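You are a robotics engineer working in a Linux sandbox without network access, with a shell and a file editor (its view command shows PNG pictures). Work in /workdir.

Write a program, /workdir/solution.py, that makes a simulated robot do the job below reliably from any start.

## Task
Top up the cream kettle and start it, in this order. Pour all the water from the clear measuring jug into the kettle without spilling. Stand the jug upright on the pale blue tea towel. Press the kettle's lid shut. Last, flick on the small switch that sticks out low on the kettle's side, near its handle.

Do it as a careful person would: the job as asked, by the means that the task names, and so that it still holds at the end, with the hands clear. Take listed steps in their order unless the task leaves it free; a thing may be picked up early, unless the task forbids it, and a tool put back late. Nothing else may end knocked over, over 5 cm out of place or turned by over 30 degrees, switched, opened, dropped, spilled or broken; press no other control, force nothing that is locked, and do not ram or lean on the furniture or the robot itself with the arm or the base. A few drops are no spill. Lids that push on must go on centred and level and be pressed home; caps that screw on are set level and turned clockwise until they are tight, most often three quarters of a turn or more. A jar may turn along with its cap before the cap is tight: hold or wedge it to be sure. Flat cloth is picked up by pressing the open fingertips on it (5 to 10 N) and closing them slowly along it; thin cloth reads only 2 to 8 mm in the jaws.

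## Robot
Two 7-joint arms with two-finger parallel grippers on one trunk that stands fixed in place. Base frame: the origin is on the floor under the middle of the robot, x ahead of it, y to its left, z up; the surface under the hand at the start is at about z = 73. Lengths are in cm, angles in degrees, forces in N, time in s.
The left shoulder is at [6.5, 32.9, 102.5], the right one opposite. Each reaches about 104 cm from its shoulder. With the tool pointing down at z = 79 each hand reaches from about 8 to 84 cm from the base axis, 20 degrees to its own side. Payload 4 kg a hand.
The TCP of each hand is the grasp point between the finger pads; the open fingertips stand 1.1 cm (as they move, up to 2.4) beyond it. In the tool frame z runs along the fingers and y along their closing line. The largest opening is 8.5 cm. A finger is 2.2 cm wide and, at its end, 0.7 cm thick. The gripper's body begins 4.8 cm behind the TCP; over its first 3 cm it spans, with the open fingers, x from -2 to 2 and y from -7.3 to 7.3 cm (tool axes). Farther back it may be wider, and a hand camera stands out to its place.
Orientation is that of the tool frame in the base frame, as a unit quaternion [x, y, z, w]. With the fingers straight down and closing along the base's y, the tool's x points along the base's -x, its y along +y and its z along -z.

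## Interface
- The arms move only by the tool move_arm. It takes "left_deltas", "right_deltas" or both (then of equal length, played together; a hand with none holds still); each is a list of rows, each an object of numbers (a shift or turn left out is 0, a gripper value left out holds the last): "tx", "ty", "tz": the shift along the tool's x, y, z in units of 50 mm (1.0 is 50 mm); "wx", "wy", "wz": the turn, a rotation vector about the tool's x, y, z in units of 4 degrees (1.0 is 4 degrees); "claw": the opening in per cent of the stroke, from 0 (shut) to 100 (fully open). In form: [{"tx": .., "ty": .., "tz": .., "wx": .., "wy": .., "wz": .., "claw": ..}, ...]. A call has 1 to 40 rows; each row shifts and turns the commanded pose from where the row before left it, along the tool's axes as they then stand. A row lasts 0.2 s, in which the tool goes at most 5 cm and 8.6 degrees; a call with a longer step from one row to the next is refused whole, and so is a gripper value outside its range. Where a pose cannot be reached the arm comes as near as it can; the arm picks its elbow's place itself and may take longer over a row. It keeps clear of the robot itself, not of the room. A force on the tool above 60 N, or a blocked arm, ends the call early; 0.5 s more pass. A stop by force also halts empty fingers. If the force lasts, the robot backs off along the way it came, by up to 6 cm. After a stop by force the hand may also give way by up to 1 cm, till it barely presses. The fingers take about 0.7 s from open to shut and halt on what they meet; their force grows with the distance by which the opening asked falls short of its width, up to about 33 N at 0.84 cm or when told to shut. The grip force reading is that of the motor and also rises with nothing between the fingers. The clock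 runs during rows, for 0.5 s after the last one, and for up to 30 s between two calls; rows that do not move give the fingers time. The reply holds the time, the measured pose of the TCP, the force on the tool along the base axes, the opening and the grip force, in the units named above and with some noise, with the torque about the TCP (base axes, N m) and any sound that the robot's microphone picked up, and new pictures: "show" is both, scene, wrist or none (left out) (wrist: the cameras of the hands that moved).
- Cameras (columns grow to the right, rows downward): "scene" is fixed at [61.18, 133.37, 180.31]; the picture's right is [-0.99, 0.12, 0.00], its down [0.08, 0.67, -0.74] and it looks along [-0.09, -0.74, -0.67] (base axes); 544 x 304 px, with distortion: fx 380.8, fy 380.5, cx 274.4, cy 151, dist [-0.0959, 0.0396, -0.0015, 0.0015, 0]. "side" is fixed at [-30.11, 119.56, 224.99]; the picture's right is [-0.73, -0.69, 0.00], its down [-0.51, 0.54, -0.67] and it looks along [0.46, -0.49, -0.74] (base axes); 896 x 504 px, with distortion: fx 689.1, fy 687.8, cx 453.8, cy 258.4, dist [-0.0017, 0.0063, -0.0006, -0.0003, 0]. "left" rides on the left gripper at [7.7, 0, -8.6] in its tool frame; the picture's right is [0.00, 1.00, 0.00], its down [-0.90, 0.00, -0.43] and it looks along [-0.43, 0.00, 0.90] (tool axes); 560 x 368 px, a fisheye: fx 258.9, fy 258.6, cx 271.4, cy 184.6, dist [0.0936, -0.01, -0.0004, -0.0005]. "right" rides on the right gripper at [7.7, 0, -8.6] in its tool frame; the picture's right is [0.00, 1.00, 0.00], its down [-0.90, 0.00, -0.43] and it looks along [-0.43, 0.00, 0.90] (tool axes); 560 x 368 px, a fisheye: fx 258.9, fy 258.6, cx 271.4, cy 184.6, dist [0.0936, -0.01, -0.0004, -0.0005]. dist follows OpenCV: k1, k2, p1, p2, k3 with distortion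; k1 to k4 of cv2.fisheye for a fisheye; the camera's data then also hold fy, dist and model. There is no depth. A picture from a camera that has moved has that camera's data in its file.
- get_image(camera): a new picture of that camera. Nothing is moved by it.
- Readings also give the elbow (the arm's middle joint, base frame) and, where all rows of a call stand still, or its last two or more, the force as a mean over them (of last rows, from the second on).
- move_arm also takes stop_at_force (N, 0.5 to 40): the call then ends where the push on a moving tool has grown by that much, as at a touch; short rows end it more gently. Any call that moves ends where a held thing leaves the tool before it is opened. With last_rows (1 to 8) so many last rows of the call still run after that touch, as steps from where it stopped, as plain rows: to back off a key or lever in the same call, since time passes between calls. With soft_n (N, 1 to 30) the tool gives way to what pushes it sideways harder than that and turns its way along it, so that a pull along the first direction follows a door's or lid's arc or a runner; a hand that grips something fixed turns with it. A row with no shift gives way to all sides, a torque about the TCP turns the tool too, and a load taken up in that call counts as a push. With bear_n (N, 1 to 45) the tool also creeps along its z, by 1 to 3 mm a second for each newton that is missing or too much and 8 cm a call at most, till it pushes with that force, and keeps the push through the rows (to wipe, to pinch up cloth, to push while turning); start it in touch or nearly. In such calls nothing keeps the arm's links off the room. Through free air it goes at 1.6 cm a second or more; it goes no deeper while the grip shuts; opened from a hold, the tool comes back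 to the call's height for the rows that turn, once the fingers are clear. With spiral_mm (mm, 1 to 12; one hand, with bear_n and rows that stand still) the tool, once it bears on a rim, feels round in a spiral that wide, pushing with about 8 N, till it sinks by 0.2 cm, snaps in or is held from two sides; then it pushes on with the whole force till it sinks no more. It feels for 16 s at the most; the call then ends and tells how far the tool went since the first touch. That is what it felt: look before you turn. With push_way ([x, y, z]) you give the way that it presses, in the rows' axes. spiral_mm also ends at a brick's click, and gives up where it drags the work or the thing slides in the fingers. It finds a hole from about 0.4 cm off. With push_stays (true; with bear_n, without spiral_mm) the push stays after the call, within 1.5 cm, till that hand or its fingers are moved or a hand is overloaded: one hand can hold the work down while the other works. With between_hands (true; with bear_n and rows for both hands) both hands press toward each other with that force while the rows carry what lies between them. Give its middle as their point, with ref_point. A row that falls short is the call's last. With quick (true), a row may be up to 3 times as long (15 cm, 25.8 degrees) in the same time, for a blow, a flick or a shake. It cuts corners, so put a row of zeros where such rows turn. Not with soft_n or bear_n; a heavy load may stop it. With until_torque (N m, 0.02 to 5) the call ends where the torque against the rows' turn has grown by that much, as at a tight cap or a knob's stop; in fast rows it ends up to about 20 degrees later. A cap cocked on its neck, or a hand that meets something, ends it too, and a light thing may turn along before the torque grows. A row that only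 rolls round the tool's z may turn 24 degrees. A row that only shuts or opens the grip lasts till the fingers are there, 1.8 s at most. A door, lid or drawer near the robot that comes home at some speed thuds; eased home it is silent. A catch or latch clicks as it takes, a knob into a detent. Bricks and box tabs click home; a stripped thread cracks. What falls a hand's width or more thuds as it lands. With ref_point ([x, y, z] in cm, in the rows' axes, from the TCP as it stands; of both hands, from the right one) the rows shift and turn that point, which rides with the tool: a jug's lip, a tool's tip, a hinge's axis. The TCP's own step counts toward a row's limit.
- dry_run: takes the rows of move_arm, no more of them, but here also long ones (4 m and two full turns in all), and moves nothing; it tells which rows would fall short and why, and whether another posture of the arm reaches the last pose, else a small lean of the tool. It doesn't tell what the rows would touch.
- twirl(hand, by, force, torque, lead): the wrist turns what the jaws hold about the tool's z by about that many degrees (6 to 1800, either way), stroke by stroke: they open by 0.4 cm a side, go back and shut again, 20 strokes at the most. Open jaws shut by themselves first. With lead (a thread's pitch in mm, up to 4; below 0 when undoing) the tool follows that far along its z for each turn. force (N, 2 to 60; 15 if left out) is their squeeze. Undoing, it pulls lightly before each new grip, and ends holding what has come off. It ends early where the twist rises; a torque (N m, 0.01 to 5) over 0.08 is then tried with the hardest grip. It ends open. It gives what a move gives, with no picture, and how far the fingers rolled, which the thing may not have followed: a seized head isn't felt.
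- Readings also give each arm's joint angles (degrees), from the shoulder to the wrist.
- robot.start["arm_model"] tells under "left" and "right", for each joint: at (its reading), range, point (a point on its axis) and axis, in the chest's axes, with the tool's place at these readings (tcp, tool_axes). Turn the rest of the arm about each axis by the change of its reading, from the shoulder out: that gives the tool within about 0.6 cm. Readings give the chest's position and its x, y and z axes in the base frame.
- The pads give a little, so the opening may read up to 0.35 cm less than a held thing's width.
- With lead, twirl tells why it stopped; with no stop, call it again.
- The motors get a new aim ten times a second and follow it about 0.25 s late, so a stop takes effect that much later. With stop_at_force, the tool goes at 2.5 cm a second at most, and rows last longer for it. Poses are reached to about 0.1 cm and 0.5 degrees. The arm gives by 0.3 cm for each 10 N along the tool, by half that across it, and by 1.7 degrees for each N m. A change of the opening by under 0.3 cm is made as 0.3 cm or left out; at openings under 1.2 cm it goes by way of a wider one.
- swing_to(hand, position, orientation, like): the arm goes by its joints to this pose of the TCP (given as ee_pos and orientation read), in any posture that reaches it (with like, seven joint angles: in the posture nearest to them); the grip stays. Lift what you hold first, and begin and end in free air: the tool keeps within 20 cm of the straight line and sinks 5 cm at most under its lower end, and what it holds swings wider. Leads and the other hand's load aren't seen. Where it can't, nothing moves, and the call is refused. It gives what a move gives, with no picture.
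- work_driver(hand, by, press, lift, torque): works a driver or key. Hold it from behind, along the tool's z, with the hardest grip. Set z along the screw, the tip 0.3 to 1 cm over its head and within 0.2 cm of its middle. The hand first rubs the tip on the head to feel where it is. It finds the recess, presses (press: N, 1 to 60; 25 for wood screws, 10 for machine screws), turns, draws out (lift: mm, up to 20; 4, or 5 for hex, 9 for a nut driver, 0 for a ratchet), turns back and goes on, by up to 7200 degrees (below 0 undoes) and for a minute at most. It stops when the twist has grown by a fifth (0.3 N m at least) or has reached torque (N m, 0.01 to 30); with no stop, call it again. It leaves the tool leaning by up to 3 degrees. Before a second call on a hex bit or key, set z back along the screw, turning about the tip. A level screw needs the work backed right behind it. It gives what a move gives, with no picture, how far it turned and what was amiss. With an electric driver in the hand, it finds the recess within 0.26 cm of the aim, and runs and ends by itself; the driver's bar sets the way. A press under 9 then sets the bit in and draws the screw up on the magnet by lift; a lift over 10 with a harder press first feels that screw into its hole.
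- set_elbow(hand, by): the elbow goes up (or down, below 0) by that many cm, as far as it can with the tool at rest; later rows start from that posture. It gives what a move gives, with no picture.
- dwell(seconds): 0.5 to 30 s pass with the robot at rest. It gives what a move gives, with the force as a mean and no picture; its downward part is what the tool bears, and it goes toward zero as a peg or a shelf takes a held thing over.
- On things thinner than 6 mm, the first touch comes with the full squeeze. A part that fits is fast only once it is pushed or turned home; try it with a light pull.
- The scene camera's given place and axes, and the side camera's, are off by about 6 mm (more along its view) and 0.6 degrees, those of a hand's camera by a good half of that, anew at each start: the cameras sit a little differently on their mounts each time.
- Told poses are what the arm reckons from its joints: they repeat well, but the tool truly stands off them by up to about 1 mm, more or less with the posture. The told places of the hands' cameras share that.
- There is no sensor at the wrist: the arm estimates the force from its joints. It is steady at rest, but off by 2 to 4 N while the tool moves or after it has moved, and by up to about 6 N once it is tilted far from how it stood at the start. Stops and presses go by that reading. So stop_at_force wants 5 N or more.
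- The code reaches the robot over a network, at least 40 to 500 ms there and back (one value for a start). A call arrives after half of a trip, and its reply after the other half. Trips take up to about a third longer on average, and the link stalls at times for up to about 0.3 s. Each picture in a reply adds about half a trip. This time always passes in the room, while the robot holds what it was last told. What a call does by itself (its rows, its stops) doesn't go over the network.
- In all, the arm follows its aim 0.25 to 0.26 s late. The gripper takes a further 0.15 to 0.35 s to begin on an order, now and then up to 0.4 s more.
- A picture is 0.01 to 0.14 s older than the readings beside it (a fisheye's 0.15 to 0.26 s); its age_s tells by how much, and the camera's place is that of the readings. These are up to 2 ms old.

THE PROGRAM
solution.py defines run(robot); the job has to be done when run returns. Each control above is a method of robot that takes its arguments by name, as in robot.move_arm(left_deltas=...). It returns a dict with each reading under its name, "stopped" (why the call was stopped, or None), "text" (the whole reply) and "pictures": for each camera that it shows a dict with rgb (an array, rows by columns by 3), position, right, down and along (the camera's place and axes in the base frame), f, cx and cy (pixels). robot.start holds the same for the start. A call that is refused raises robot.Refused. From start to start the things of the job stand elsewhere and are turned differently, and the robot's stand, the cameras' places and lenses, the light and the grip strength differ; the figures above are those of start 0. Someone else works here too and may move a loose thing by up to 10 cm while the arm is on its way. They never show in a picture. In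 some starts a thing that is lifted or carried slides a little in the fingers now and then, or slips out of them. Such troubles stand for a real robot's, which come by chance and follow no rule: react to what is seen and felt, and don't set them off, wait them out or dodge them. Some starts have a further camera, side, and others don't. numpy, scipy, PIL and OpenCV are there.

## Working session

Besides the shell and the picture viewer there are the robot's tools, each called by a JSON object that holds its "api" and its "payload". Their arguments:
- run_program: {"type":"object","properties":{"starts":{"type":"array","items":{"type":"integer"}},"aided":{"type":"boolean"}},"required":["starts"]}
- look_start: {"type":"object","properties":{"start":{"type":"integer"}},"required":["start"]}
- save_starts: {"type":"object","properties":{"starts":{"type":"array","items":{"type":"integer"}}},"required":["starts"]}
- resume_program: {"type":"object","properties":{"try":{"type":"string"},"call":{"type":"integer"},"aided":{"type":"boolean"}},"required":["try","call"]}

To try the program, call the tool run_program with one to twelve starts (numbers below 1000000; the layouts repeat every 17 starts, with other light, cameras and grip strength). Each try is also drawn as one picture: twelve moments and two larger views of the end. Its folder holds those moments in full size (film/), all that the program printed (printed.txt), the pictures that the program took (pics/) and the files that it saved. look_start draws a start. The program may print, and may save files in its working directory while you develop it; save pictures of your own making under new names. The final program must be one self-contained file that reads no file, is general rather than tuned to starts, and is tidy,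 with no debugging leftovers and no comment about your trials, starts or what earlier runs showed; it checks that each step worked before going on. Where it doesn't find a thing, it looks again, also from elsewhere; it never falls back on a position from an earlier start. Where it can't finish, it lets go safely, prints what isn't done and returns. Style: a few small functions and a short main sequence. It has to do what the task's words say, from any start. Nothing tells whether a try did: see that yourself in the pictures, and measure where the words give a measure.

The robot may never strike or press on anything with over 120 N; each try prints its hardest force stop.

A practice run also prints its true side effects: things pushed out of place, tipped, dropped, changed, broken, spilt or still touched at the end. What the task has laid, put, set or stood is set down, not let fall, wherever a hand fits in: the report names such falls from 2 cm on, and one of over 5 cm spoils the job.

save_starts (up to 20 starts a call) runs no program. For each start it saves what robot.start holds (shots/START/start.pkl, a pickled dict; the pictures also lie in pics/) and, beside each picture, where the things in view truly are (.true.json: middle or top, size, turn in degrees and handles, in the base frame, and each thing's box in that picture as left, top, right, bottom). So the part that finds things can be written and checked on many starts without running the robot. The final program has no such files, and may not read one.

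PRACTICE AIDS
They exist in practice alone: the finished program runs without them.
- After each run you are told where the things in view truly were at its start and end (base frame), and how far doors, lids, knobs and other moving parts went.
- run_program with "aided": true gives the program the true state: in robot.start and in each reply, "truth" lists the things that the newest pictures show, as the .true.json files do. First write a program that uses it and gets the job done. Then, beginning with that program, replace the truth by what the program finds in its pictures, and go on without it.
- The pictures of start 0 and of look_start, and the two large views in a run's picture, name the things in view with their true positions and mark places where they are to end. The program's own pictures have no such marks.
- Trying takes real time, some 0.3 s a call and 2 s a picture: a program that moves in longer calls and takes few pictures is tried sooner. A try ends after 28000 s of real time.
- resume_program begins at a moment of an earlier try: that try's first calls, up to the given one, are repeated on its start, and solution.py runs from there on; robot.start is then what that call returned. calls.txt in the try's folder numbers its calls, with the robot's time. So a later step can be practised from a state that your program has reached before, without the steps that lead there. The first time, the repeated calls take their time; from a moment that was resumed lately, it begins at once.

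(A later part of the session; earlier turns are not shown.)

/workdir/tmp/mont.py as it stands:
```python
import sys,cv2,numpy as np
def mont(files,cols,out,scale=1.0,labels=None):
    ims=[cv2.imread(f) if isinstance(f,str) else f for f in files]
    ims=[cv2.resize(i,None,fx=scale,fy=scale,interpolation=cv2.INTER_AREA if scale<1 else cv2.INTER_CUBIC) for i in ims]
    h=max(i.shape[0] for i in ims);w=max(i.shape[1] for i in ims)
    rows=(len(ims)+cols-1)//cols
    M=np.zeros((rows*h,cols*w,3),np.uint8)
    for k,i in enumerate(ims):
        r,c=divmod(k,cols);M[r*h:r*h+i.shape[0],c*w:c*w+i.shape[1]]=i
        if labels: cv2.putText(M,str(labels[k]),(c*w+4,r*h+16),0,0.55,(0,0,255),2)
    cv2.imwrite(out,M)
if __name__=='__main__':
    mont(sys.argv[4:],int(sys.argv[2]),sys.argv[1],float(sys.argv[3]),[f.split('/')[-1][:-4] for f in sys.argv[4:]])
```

View /workdir/tmp/a.png

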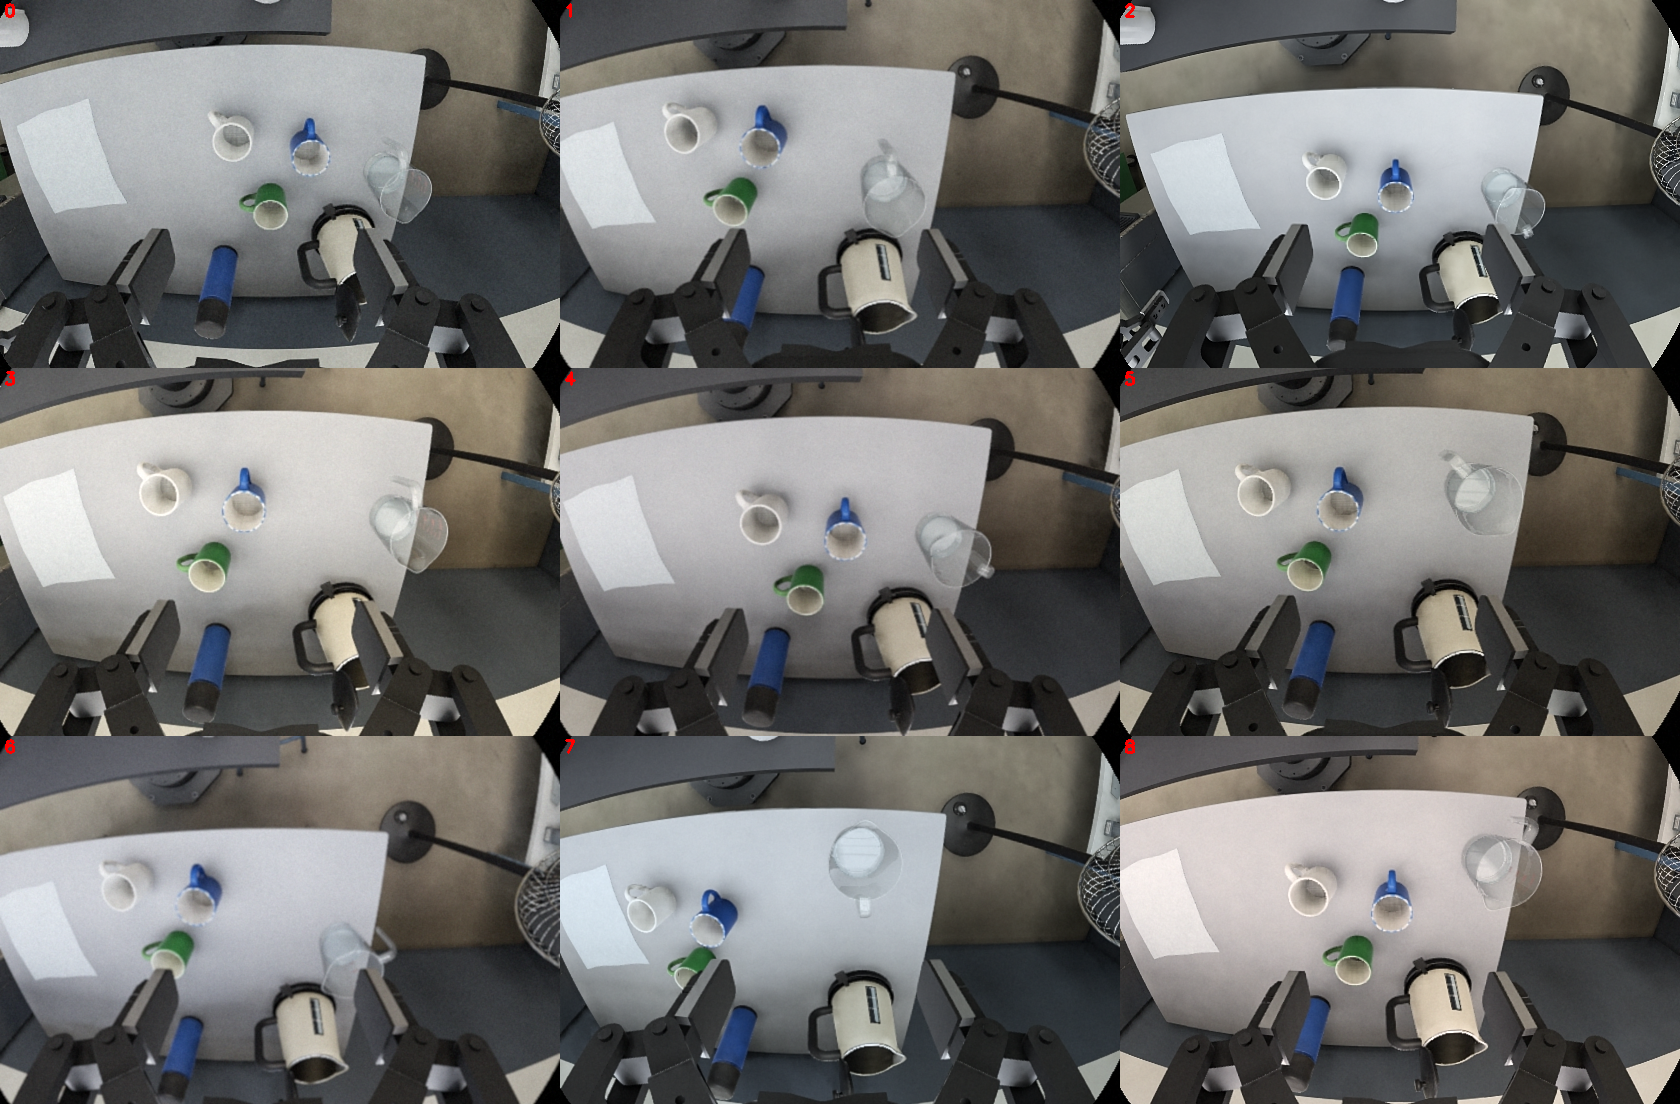

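View /workdir/tmp/b.png

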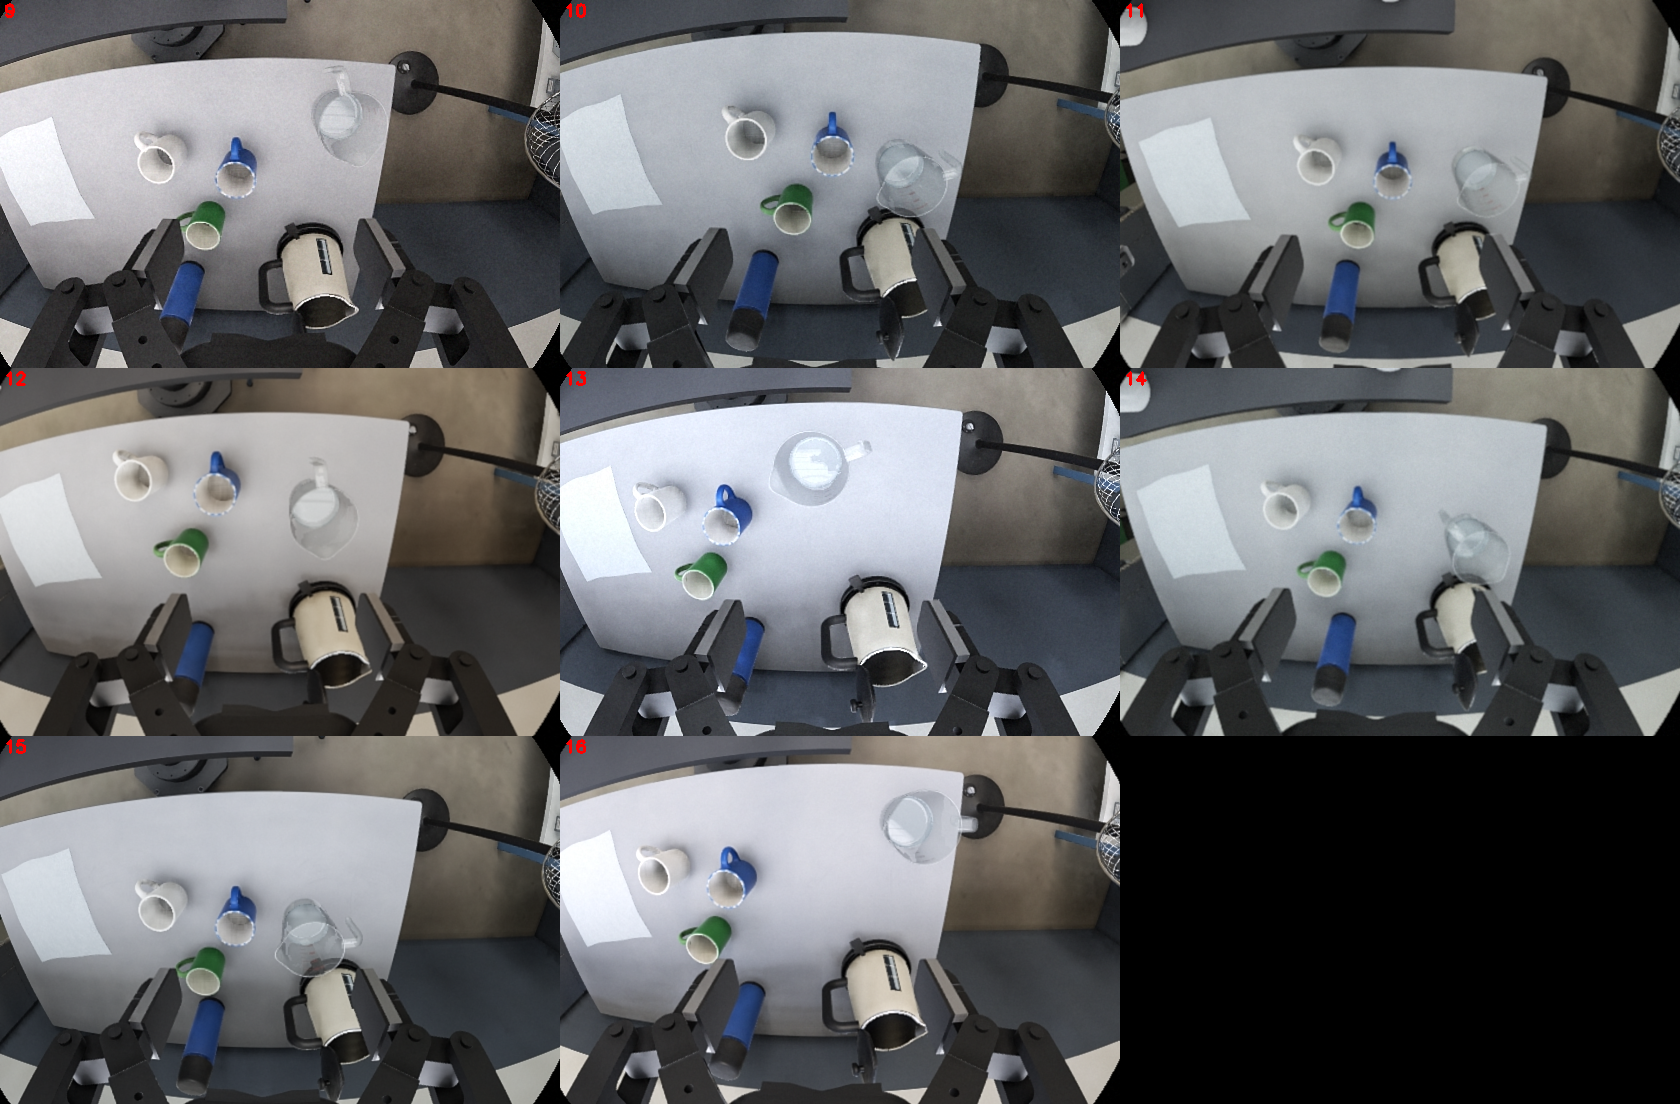

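View /workdir/tmp/c.png

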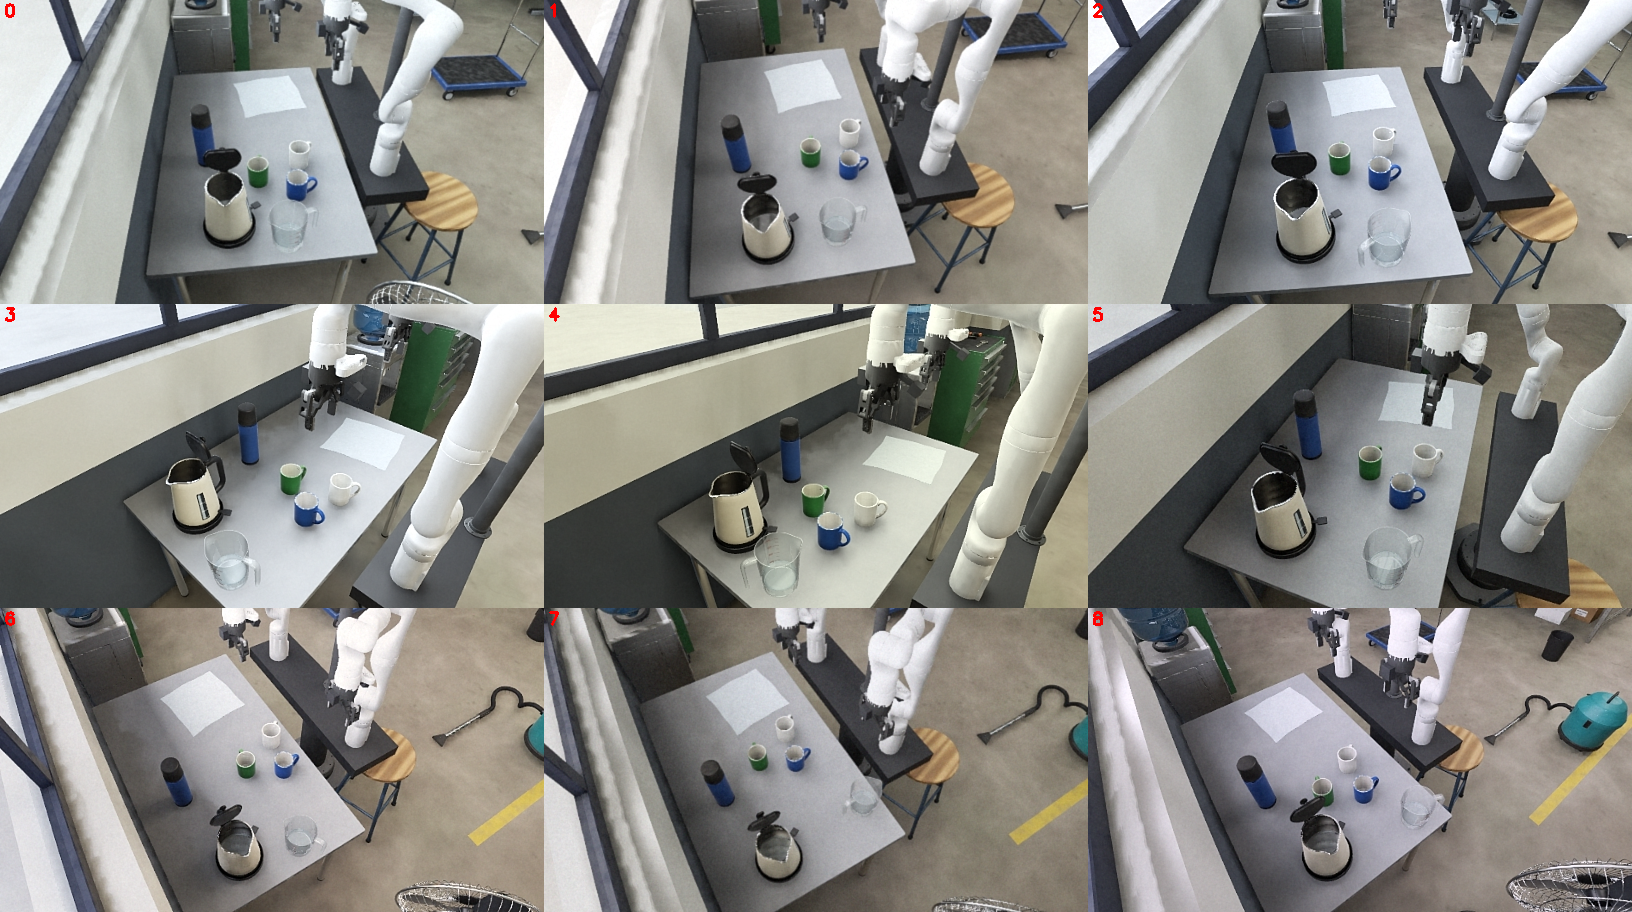

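```bash
cd /workdir && mkdir -p dev && cat > dev/base.py <<'EOF'
import numpy as np, cv2, pickle, json, time
from scipy.spatial.transform import Rotation as Rot

def unit(v):
    v=np.asarray(v,float); return v/np.linalg.norm(v)
def rotv(axis,deg): return Rot.from_rotvec(unit(axis)*np.radians(deg)).as_matrix()
def pose(R,p):
    T=np.eye(4);T[:3,:3]=R;T[:3,3]=p;return T
def heading(deg): return np.array([np.cos(np.radians(deg)),np.sin(np.radians(deg)),0.])
UP=np.array([0,0,1.])

class Kin:
    def __init__(s,start,hand):
        m=start['arm_model'][hand]
        A=np.array(start['chest axes']).T; c=np.array(start['chest position'])
        s.q0=np.radians(m['at']); s.lim=np.radians(m['range'])
        s.pt=np.array(m['point'])@A.T+c
        s.ax=np.array([unit(a) for a in m['axis']])@A.T
        s.T0=pose(Rot.from_matrix(A@np.array(m['tool_axes']).T).as_matrix(),A@np.array(m['tcp'])+c)
        s.K=[np.array([[0,-a[2],a[1]],[a[2],0,-a[0]],[-a[1],a[0],0]]) for a in s.ax]
        s.K2=[k@k for k in s.K]
    def fk(s,q):
        R=np.eye(3);p=np.zeros(3);pts=np.zeros((7,3));axs=np.zeros((7,3))
        for i in range(7):
            pts[i]=R@s.pt[i]+p;axs[i]=R@s.ax[i]
            d=q[i]-s.q0[i]
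            R=R@(np.eye(3)+np.sin(d)*s.K[i]+(1-np.cos(d))*s.K2[i])
            p=pts[i]-R@s.pt[i]
        return pose(R,p)@s.T0,pts,axs
    def ik(s,T,q,iters=60,margin=0.03):
        q=np.array(q,float)
        for _ in range(iters):
            F,pts,axs=s.fk(q)
            e=np.r_[(T[:3,3]-F[:3,3])/30,Rot.from_matrix(T[:3,:3]@F[:3,:3].T).as_rotvec()]
            if np.linalg.norm(e)<1e-3: return q,True
            J=np.vstack([np.cross(axs,F[:3,3]-pts).T/30,axs.T])
            free=np.ones(7,bool)
            for _ in range(3):
                Jf=J*free
                dq=Jf.T@np.linalg.solve(Jf@Jf.T+1e-3*np.eye(6),e)
                dq*=min(1,0.4/max(1e-9,np.abs(dq).max()))
                hit=((q+dq<s.lim[:,0]+margin)&(dq<0))|((q+dq>s.lim[:,1]-margin)&(dq>0))
                if not (hit&free).any(): break
                free&=~hit
            q=np.clip(q+dq,s.lim[:,0]+margin,s.lim[:,1]-margin)
        return q,False

CAM_P=np.array([7.7,0,-8.6]); CAM_R=np.array([[0,1,0],[-0.9025,0,-0.4307],[-0.4307,0,0.9025]]).T
def look_pose(eye,target,down_hint):
    z=unit(np.array(target,float)-eye); x=unit(np.cross(down_hint,z)); y=np.cross(z,x)
    R=np.c_[x,y,z]@CAM_R.T
    return pose(R,np.array(eye)-R@CAM_P)

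def project(pic,P):
    P=np.asarray(P,float)-np.asarray(pic['position'])
    x=P@np.asarray(pic['right']);y=P@np.asarray(pic['down']);z=P@np.asarray(pic['along']);k=pic['dist']
    if pic['model']=='fisheye':
        r=np.hypot(x,y)+1e-9;th=np.arctan2(r,z);t2=th*th
        s=th*(1+t2*(k[0]+t2*(k[1]+t2*(k[2]+t2*k[3]))))/r
        u,v=x*s,y*s
    else:
        x=x/z;y=y/z;r2=x*x+y*y;s=1+r2*(k[0]+r2*(k[1]+r2*k[4]))
        u=x*s+2*k[2]*x*y+k[3]*(r2+2*x*x);v=y*s+k[2]*(r2+2*y*y)+2*k[3]*x*y
    return np.stack([pic['cx']+pic['f']*u,pic['cy']+pic['fy']*v],-1)
def rays(pic,uv):
    uv=np.asarray(uv,float);k=pic['dist']
    u=(uv[...,0]-pic['cx'])/pic['f'];v=(uv[...,1]-pic['cy'])/pic['fy']
    if pic['model']=='fisheye':
        rd=np.hypot(u,v)+1e-9;th=rd.copy()
        for _ in range(12):
            t2=th*th;th=rd/(1+t2*(k[0]+t2*(k[1]+t2*(k[2]+t2*k[3]))))
        d=np.stack([u/rd*np.sin(th),v/rd*np.sin(th),np.cos(th)],-1)
    else:
        x,y=u.copy(),v.copy()
        for _ in range(12):
            r2=x*x+y*y;s=1+r2*(k[0]+r2*(k[1]+r2*k[4]))
            x,y=(u-2*k[2]*x*y-k[3]*(r2+2*x*x))/s,(v-k[2]*(r2+2*y*y)-2*k[3]*x*y)/s
        d=np.stack([x,y,np.ones_like(x)],-1)
    d=d@np.array([pic['right'],pic['down'],pic['along']])
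    return d/np.linalg.norm(d,axis=-1,keepdims=True)

class Arm:
    def __init__(s,robot,hand):
        s.robot=robot;s.hand=hand;s.kin=Kin(robot.start,hand);s.take(robot.start);s.aim=s.T.copy()
    def take(s,r):
        s.r=r;h=s.hand
        if h+'_ee_pos' in r:
            s.T=pose(Rot.from_quat(r[h+'_orientation']).as_matrix(),r[h+'_ee_pos'])
            s.q=np.radians(r[h+'_joint angles']);s.gap=r[h+'_finger_gap'];s.force=np.array(r[h+'_ft_force']);s.torque=np.array(r[h+'_torque'])
        return r
    def rows(s,path,claw=None):
        out=[];A=s.aim
        for B in path:
            t=A[:3,:3].T@(B[:3,3]-A[:3,3])/5;w=np.degrees(Rot.from_matrix(A[:3,:3].T@B[:3,:3]).as_rotvec())/4
            row=dict(zip(('tx','ty','tz','wx','wy','wz'),map(float,np.r_[t,w])))
            if claw is not None: row['claw']=claw
            out.append(row);A=B
        return out
    def play(s,path,claw=None,**kw):
        show=kw.pop('show',None)
        for i in range(0,len(path),40):
            part=path[i:i+40]
            if show and i+40>=len(path): kw['show']=show
            r=s.take(s.robot.move_arm(**{s.hand+'_deltas':s.rows(part,claw)},**kw))
            s.aim=part[-1].copy()
            if r['stopped']:
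                s.aim=s.T.copy();break
        return r
    def go(s,T,cm=4.,deg=8.,claw=None,**kw): return s.play(line(s.aim,T,cm,deg),claw,**kw)
    def swing(s,T,like=None):
        kw={} if like is None else {'like':[float(a) for a in np.degrees(like)]}
        r=s.take(s.robot.swing_to(hand=s.hand,position=[float(a) for a in T[:3,3]],orientation=[float(a) for a in Rot.from_matrix(T[:3,:3]).as_quat()],**kw))
        s.aim=s.T.copy() if r['stopped'] else T.copy()
        return r
    def snap(s): return s.robot.get_image(camera=s.hand)['pictures'][s.hand]
def line(A,B,cm=4.,deg=8.,ease=False):
    w=Rot.from_matrix(A[:3,:3].T@B[:3,:3]).as_rotvec();d=B[:3,3]-A[:3,3]
    n=max(np.linalg.norm(d)/cm,np.degrees(np.linalg.norm(w))/deg)
    n=max(1,int(np.ceil(n*(np.pi/2 if ease else 1))))
    u=np.arange(1,n+1)/n
    if ease: u=(1-np.cos(np.pi*u))/2
    return [pose(A[:3,:3]@Rot.from_rotvec(w*t).as_matrix(),A[:3,3]+d*t) for t in u]
EOF
cat > dev/e1.py <<'EOF'
def run(robot):
    th={t['name']:t for t in robot.start['truth']}
    L=Arm(robot,'left');R=Arm(robot,'right')
    T=R.aim.copy();T[:3,3]=[35,-45,119];print(R.go(T)['text'])
    j=th['measuring jug'];k=th['kettle']
    jc=np.array(j['centre']);kc=np.array(k['centre'])
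    def view(target,az,el,dist):
        d=heading(az)*np.cos(np.radians(el))-UP*np.sin(np.radians(el))
        eye=target-d*dist
        # camera below the fingers (as at start) or above
        T=look_pose(eye,target,-UP*np.cos(np.radians(el))-heading(az)*np.sin(np.radians(el)))
        q,ok=L.kin.ik(T,L.q,200)
        print('view',az,el,dist,T[:3,3].round(1),ok,np.degrees(q).round(0))
        return T,q,ok
    hi=L.aim.copy()
    for tgt,az,el,dist in [(jc,0,88,27),(jc,180,88,27),(jc,180,65,27),(jc,180,40,26),(jc,130,40,26),(jc,90,40,26),(jc,90,15,24),(jc,60,20,24),(jc,20,20,24)]:
        T,q,ok=view(tgt,az,el,dist)
EOF
python3 - <<'EOF'
import sys;sys.path.insert(0,'/workdir/dev')
from base import *
s=pickle.load(open('/workdir/shots/0/start.pkl','rb'));s2=pickle.load(open('/workdir/shots/7/start.pkl','rb'))
for h in('left','right'):
    k=Kin(s,h);T,pts,axs=k.fk(np.radians(s2[h+'_joint angles']));print(T.round(3),s2[h+'_ee_pos'],pts[3],s2[h+'_elbow'])
    T,pts,axs=k.fk(np.zeros(7));print(T.round(2));print(np.c_[pts,axs].round(2))
for i in range(17):
    s=pickle.load(open(f'/workdir/shots/{i}/start.pkl','rb'));print(i,s['left_joint angles'],s['right_joint angles'])
EOF
```

```text
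[[-1.00000e+00 -0.00000e+00 -1.00000e-03  3.01700e+01]
 [-0.00000e+00  1.00000e+00  0.00000e+00  4.51690e+01]
 [ 1.00000e-03  0.00000e+00 -1.00000e+00  1.19085e+02]
 [ 0.00000e+00  0.00000e+00  0.00000e+00  1.00000e+00]] [30.21, 45.14, 119.1] [  2.56297436  31.24609775 144.38603257] [2.61, 31.29, 144.4]
[[ -1.    -0.    -0.     6.01]
 [  0.    -1.     0.    32.85]
 [ -0.     0.     1.   206.95]
 [  0.     0.     0.     1.  ]]
[[  6.    32.99  89.64   0.     0.    -1.  ]
 [  6.    33.53 102.48   0.     1.     0.  ]
 [  6.01  34.17 123.52   0.     0.     1.  ]
 [  6.    33.53 144.56   0.     1.    -0.  ]
 [  6.    32.89 165.4   -0.     0.     1.  ]
 [  6.    32.88 176.     0.     1.    -0.  ]
 [  6.01  32.85 192.75  -0.     0.     1.  ]]
[[-1.00000e+00  1.00000e-03  1.00000e-03  3.74670e+01]
 [ 1.00000e-03  1.00000e+00  1.00000e-03  3.50100e+00]
 [-1.00000e-03  1.00000e-03 -1.00000e+00  1.19147e+02]
 [ 0.00000e+00  0.00000e+00  0.00000e+00  1.00000e+00]] [37.52, 3.48, 119.13] [ 18.21917034 -19.46435669 140.39146511] [18.17, -19.51, 140.39]
[[ -1.    -0.    -0.     5.96]
 [  0.    -1.     0.   -32.88]
 [ -0.     0.     1.   206.94]
 [  0.     0.     0.     1.  ]]
[[  5.98 -33.01  89.64   0.     0.     1.  ]
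 [  5.97 -33.55 102.48   0.     1.     0.  ]
 [  5.98 -34.19 123.52   0.     0.    -1.  ]
 [  5.97 -33.55 144.56   0.     1.     0.  ]
 [  5.98 -32.91 165.4    0.    -0.    -1.  ]
 [  5.97 -32.9  175.99   0.     1.    -0.  ]
 [  5.97 -32.88 192.73   0.    -0.    -1.  ]]
0 [101.7, -27.5, 53.6, 77.3, 24.8, 117.5, 140.6] [42.5, 38.5, -0.3, 23.8, 0.2, 117.4, 137.3]
1 [-32.0, -2.9, -9.5, 82.7, -0.5, 100.2, -157.6] [40.1, 36.3, -3.5, 28.1, 2.2, 115.7, 137.9]
2 [95.2, -22.6, 56.4, 76.3, 20.6, 115.3, 148.1] [39.9, 34.9, -2.0, 30.6, 1.3, 114.5, 138.9]
3 [12.1, 0.6, 25.0, 79.4, -0.3, 100.1, -167.0] [50.2, 25.8, 8.0, 36.8, -3.9, 117.5, 135.2]
4 [-14.6, -0.3, 0.6, 80.2, 0.0, 100.1, -164.8] [52.9, 28.3, 4.8, 42.2, -2.4, 109.6, 130.5]
5 [12.6, 0.8, 25.2, 79.2, -0.4, 100.1, -167.4] [40.7, 36.5, -2.0, 27.8, 1.3, 115.8, 138.0]
6 [-27.8, -4.0, -3.8, 83.7, -0.3, 100.1, -156.0] [39.8, 34.6, -1.7, 31.1, 1.0, 114.2, 139.2]
7 [-35.0, -5.1, -6.9, 84.7, -0.6, 100.4, -152.0] [49.6, 25.7, 1.1, 46.3, -0.5, 107.9, 131.2]
8 [-16.0, -1.3, 1.4, 81.3, 0.0, 100.1, -162.6] [51.6, 29.6, -0.1, 39.9, 0.0, 110.4, 128.3]
9 [-23.5, -2.5, -2.9, 82.3, -0.1, 100.1, -159.5] [51.3, 30.2, 1.7, 34.2, -0.9, 115.6, 129.7]
10 [-20.9, -2.1, -1.5, 82.0, -0.1, 100.1, -160.7] [47.3, 23.5, 2.1, 44.2, -0.9, 112.2, 134.2]
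11 [103.8, -29.0, 53.5, 79.1, 25.8, 116.5, 138.2] [51.7, 26.0, 5.0, 45.9, -2.3, 108.2, 132.0]
12 [-3.9, 0.3, 9.9, 79.7, 0.0, 100.0, -166.2] [50.8, 27.8, 3.1, 38.7, -1.5, 113.5, 131.3]
13 [-22.3, -2.2, -2.8, 82.0, -0.2, 100.1, -160.6] [53.5, 30.9, 2.8, 37.8, -1.5, 111.4, 128.3]
14 [66.6, -13.2, 49.0, 78.5, 10.5, 109.8, 165.2] [50.8, 27.8, 3.9, 38.0, -2.0, 114.3, 131.8]
15 [-16.1, -1.4, 1.4, 81.3, 0.1, 100.1, -162.6] [42.4, 38.5, -0.3, 23.9, 0.2, 117.5, 137.4]
16 [-14.8, -2.1, 3.8, 81.9, 0.0, 100.1, -161.4] [51.3, 26.7, 3.1, 44.6, -1.5, 108.6, 131.0]
```

```bash
cd /workdir && cat > dev/e1.py <<'EOF'
def run(robot):
    th={t['name']:t for t in robot.start['truth']}
    L=Arm(robot,'left');R=Arm(robot,'right')
    T=R.aim.copy();T[:3,3]=[35,-45,119];print(R.go(T)['text'])
    j=th['measuring jug'];k=th['kettle']
    jc=np.array(j['centre']);kc=np.array(k['centre'])
    def view(target,az,el,dist,flip=1):
        d=heading(az)*np.cos(np.radians(el))-UP*np.sin(np.radians(el))
        return look_pose(target-d*dist,target,flip*(-UP*np.cos(np.radians(el))-heading(az)*np.sin(np.radians(el))))
    rng=np.random.default_rng(0)
    def solve(T):
        q,ok=L.kin.ik(T,L.q,200)
        for _ in range(20):
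            if ok and L.kin.fk(q)[1][3,2]>105: return q
            q,ok=L.kin.ik(T,L.q+rng.normal(0,0.8,7),100)
    def visit(T,note,lift=108):
        q=solve(T)
        if q is None: print('skip',note);return
        try:
            H=T.copy();H[2,3]=max(H[2,3],lift)
            qh,ok=L.kin.ik(H,q,200)
            A=L.aim.copy();A[2,3]=max(A[2,3],lift);L.go(A)
            L.swing(H,qh);L.go(T)
            robot.dwell(seconds=0.5)
            L.snap();print(note,L.T[:3,3],T[:3,3].round(2),np.degrees(L.q).round(0),L.r['stopped'])
        except robot.Refused as e: print('refused',note,e)
    a=j['yaw']
    for az,el,dist in [(a,88,27),(a,60,25),(a+90,60,25),(a+90,35,24),(a+90,12,23),(a+45,25,24),(a+135,25,24)]:
        visit(view(jc,az,el,dist),('jug',az,el))
    for tgt,az,el,dist in [(kc+[0,3,9],0,80,28),(kc+[0,0,9],0,45,28),(kc+[0,0,9],0,15,28),(kc+[0,0,-2],0,25,30),(kc+[-8,-2,-7],20,35,22),(kc+[-8,-2,-7],-30,40,22)]:
        visit(view(tgt,az,el,dist),('kettle',az,el),112)
    print(L.r['text'])
EOF
cat dev/base.py dev/e1.py > solution.py
```

```text
(no output)
```

{"api": "run_program", "payload": {"starts": [9], "aided": true}}

```text
start 9: the program ran to its end; ended at 75 s after 36 calls; force stops 0; side effects: none; picture: runs/002_start9/film.png
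truly, at the start (base frame, cm): measuring jug middle [33.7, 56.4, 80.2], turned -163.0 degrees; kettle middle [72.0, 50.6, 84.4], turned -90.0 degrees; tea towel middle [49.9, -25.1, 73.1], its own corners [[62.8, -7.1, 73.1], [33.0, -12.1, 73.1], [37.5, -42.2, 73.1], [67.3, -37.1, 73.1]], 100% lying open; kettle lid middle [72.1, 48.4, 100.2], turned to 82.0 degrees (shut 0.0, open 82.0); kettle switch middle [62.4, 48.2, 76.8], turned to 0.0 degrees (shut 0.0, open 14.0); mug middle [45.0, 36.3, 77.7], turned 180.0 degrees
truly, at the end (base frame, cm): measuring jug middle [31.2, 55.2, 80.2], turned -175.0 degrees; kettle middle [72.0, 50.6, 84.4], turned -90.0 degrees; tea towel middle [49.9, -25.1, 73.1], its own corners [[62.8, -7.1, 73.1], [33.0, -12.1, 73.1], [37.5, -42.2, 73.1], [67.3, -37.1, 73.1]], 100% lying open; kettle lid middle [72.1, 48.4, 100.2], turned to 82.0 degrees (shut 0.0, open 82.0); kettle switch middle [62.4, 48.2, 76.8], turned to 0.0 degrees (shut 0.0, open 14.0); kettle base middle [72.0, 53.8, 74.1], turned -90.0 degrees; mug middle [45.0, 36.3, 77.7], turned 180.0 degrees; mug middle [60.0, 26.3, 77.7], turned -100.0 degrees; mug middle [42.0, 19.3, 77.7], turned -140.0 degrees; vacuum flask middle [80.0, 20.0, 85.6], turned -90.0 degrees; flask cup middle [80.0, 20.0, 96.2], turned -90.0 degrees
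truly, parts that move: kettle lid turns from 0 (shut) to 82 (open) degrees: 82 at the start, 82 to 82 on the way, 82 at the end; kettle switch turns from 0 (shut) to 14 (open) degrees: 0 at the start, 0 to 0 on the way, 0 at the end
t: 4.2
left_ee_pos: [33.33, 42.95, 119.14]
left_orientation: [0.0, 1.0, 0.0, 0.001]
left_ft_force: [-0.1, -0.4, -0.3]
left_torque: [-0.05, 0.09, -0.01]
left_finger_gap: 8.5
left_finger_force: 0.0
left_joint angles: [-23.4, -2.5, -3.0, 82.3, -0.2, 100.1, -159.5]
left_elbow: [4.07, 32.7, 144.5]
right_ee_pos: [35.09, -44.97, 118.98]
right_orientation: [0.0, 1.0, 0.003, 0.0]
right_ft_force: [1.3, -0.6, -0.6]
right_torque: [0.06, 0.13, -0.14]
right_finger_gap: 8.5
right_finger_force: 0.0
right_joint angles: [82.0, -21.9, 73.0, 81.0, 21.3, 104.6, 175.4]
right_elbow: [4.89, -48.09, 141.82]
right joints allow a turn about the tool's z of: [360.0, -20.0]
chest position: [-0.01, -0.01, 102.51]
chest axes: [[1.0, 0.0, 0.0], [0.0, 1.0, 0.0], [0.0, 0.0, 1.0]]
('jug', -163.0, 88) [37.34 57.5  95.98] [37.33 57.51 96.  ] [ -28.   36.    8.   79.    4.   92. -162.] None
skip ('jug', -163.0, 60)
('jug', -73.0, 60) [30.85 65.71 90.61] [30.84 65.74 90.63] [ 86. -61. 141.  73. 175. -96. -47.] None
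skip ('jug', -73.0, 35)
skip ('jug', -73.0, 12)
skip ('jug', -118.0, 25)
('jug', -28.0, 25) [22.21 62.49 82.67] [22.15 62.54 82.72] [ 49. -84. 144.  97. 158. -77. -33.] None
('kettle', 0, 80) [ 65.87  53.59 109.59] [ 65.87  53.6  109.5 ] [ 142.  -22.  167.   81.  165.  -46. -146.] None
('kettle', 0, 45) [ 57.76  50.59 103.02] [ 57.74  50.6  103.07] [ 88. -67.  85. 135. 144.  40. -86.] None
skip ('kettle', 0, 15)
('kettle', 0, 25) [ 53.4   50.65 106.  ] [53.48 50.6  87.46] [124. -35. 175. 145.  53. -88.   1.] None
skip ('kettle', 20, 35)
('kettle', -30, 40) [54.99 53.82 81.95] [54.95 53.83 81.93] [ 99. -70. 150. 108. 107. -50. -12.] None
t: 74.3
left_ee_pos: [54.99, 53.82, 81.95]
left_orientation: [0.763, -0.207, 0.592, 0.157]
left_ft_force: [2.9, 1.0, 2.0]
left_torque: [0.41, 0.87, -0.22]
left_finger_gap: 8.5
left_finger_force: 0.1
left_joint angles: [99.2, -70.0, 150.5, 108.0, 106.8, -49.7, -11.8]
left_elbow: [14.01, 71.69, 117.1]
right_ee_pos: [35.03, -44.92, 119.02]
right_orientation: [0.001, 1.0, 0.0, 0.0]
right_ft_force: [-1.7, -1.8, -0.2]
right_torque: [0.37, -0.38, -0.06]
right_finger_gap: 8.5
right_finger_force: 0.1
right_joint angles: [81.7, -21.6, 72.8, 81.1, 21.4, 104.6, 175.4]
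right_elbow: [4.79, -47.92, 141.78]
left joints allow a turn about the tool's z of: [240.0, -160.0]
chest position: [-0.01, -0.01, 102.51]
chest axes: [[1.0, 0.0, 0.0], [0.0, 1.0, 0.0], [0.0, 0.0, 1.0]]
```

```bash
cd /workdir && ls runs/002_start9 runs/002_start9/pics && cut -c1-200 runs/002_start9/calls.txt | head -50; python3 tmp/mont.py tmp/a.png 3 1.0 runs/002_start9/pics/*left.png
```

```text
runs/002_start9:
calls.txt
film
film.png
pics
printed.txt
solution.py

runs/002_start9/pics:
000_left.json
000_left.png
000_right.json
000_right.png
000_scene.json
000_scene.png
000_side.json
000_side.png
007_left.json
007_left.png
014_left.json
014_left.png
021_left.json
021_left.png
027_left.json
027_left.png
033_left.json
033_left.png
039_left.json
039_left.png
046_left.json
046_left.png
1 4.2 s move_arm
2 5.0 s move_arm
3 7.3 s swing_to
4 8.7 s move_arm
5 9.7 s dwell
6 9.8 s get_image
7 11.8 s move_arm
8 25.7 s swing_to
9 27.2 s move_arm
10 28.3 s dwell
11 28.4 s get_image
12 31.6 s move_arm
13 34.4 s swing_to
14 36.4 s move_arm
15 37.4 s dwell
16 37.5 s get_image
17 39.9 s move_arm
18 46.4 s swing_to
19 47.1 s move_arm
20 48.2 s dwell
21 48.3 s get_image
22 49.1 s move_arm
23 54.5 s swing_to
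24 55.6 s move_arm
25 56.7 s dwell
26 56.8 s get_image
27 58.6 s move_arm
28 64.5 s swing_to
29 66.0 s move_arm
30 67.0 s dwell
31 67.1 s get_image
32 69.6 s move_arm
33 72.1 s swing_to
34 74.3 s move_arm
35 75.4 s dwell
36 75.4 s get_image
```

View /workdir/runs/002_start9/film.png

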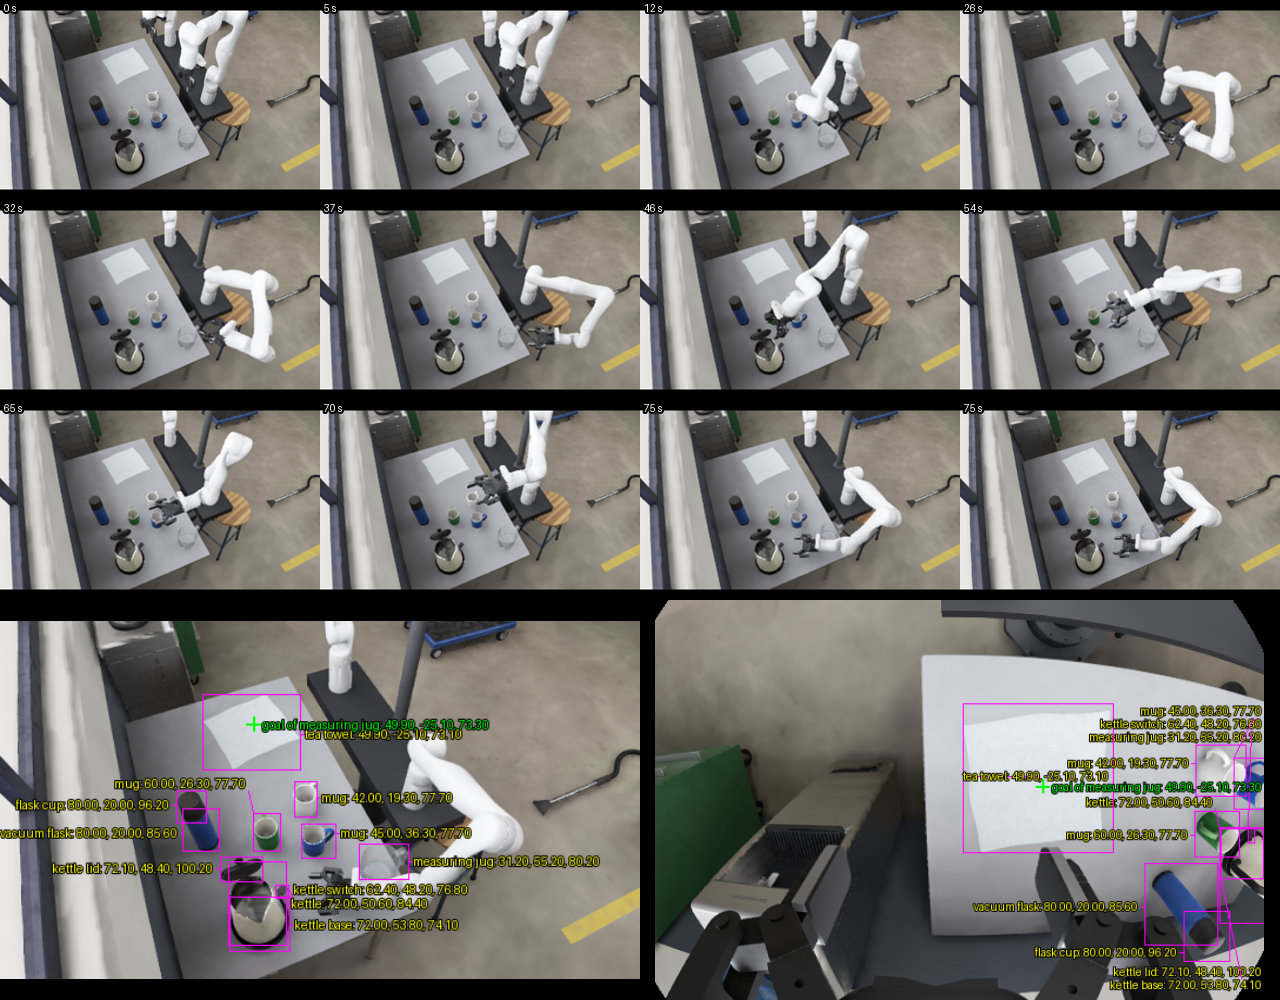

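View /workdir/tmp/a.png

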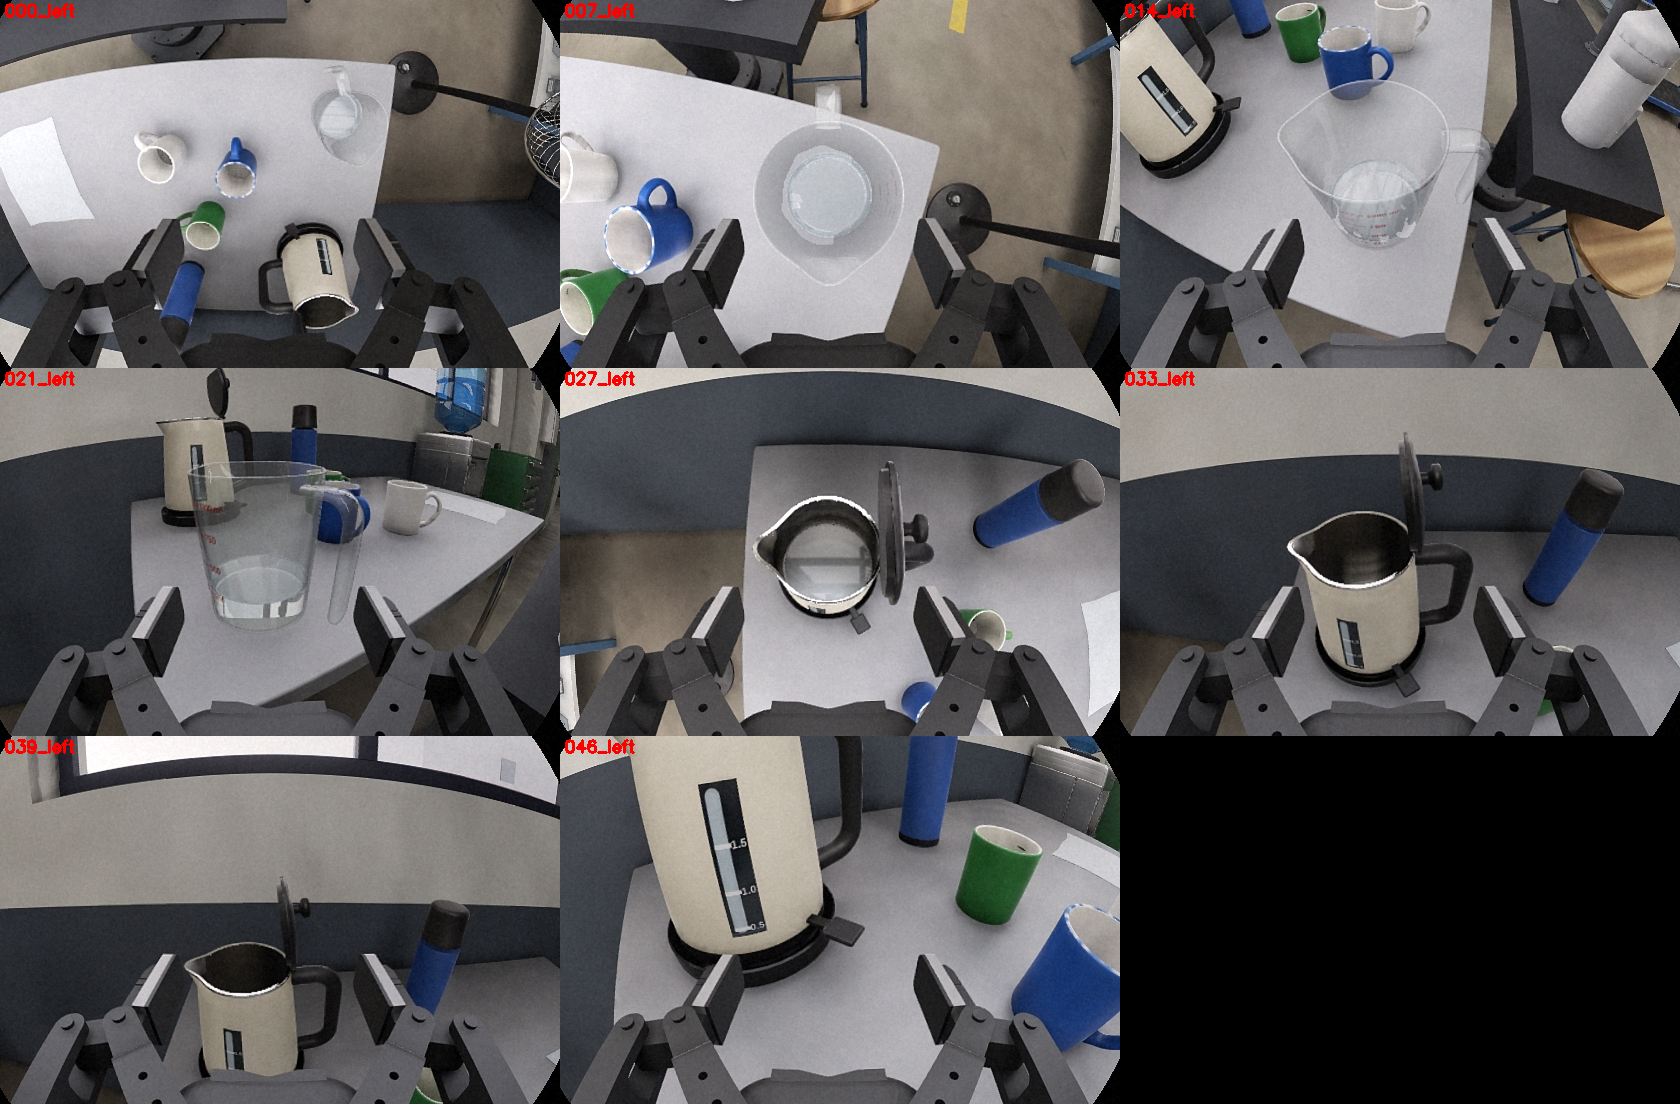

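```bash
cd /workdir && cat > dev/tools.py <<'EOF'
import sys,json,glob,pickle,os
sys.path.insert(0,'/workdir/dev');sys.path.insert(0,'/workdir/tmp')
import numpy as np,cv2
from mont import mont
def load(p):
    p=p[:-4] if p.endswith('.png') else p
    d=json.load(open(p+'.json'));d={k:(np.array(v) if isinstance(v,list) else v) for k,v in d.items()}
    d['rgb']=cv2.imread(p+'.png')[...,::-1].copy();return d
def crop(pic,box,s,grid=True,gain=None,marks=()):
    x0,y0,x1,y1=box
    im=cv2.resize(pic['rgb'][y0:y1,x0:x1,::-1],None,fx=s,fy=s,interpolation=cv2.INTER_CUBIC)
    if gain: im=np.clip((im.astype(float)-gain[0])*255/(gain[1]-gain[0]),0,255).astype(np.uint8)
    im=im.copy()
    if grid:
        for x in range((x0+19)//20*20,x1,20):
            X=int((x-x0+.5)*s);cv2.line(im,(X,0),(X,8),(0,255,255));cv2.putText(im,str(x),(X-12,20),0,.4,(0,255,255))
        for y in range((y0+19)//20*20,y1,20):
            Y=int((y-y0+.5)*s);cv2.line(im,(0,Y),(8,Y),(0,255,255));cv2.putText(im,str(y),(10,Y+4),0,.4,(0,255,255))
    for uv,col in marks:
        for u,v in np.reshape(uv,(-1,2)):
            if np.isfinite(u+v) and abs(u)+abs(v)<1e4: cv2.circle(im,(int((u-x0+.5)*s),int((v-y0+.5)*s)),1,col,-1)
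    return im
EOF
python3 - <<'EOF'
import sys;sys.path.insert(0,'/workdir/dev')
from tools import *
d='/workdir/runs/002_start9/pics/'
mont([crop(load(d+'007_left'),(170,75,380,295),3.6,gain=(80,240)),crop(load(d+'014_left'),(150,60,390,270),3.6,gain=(60,230))],2,'/workdir/tmp/a.png')
cv2.imwrite('/workdir/tmp/b.png',crop(load(d+'021_left'),(170,80,390,280),4.5,gain=(20,200)))
EOF
```

```text
(no output)
```

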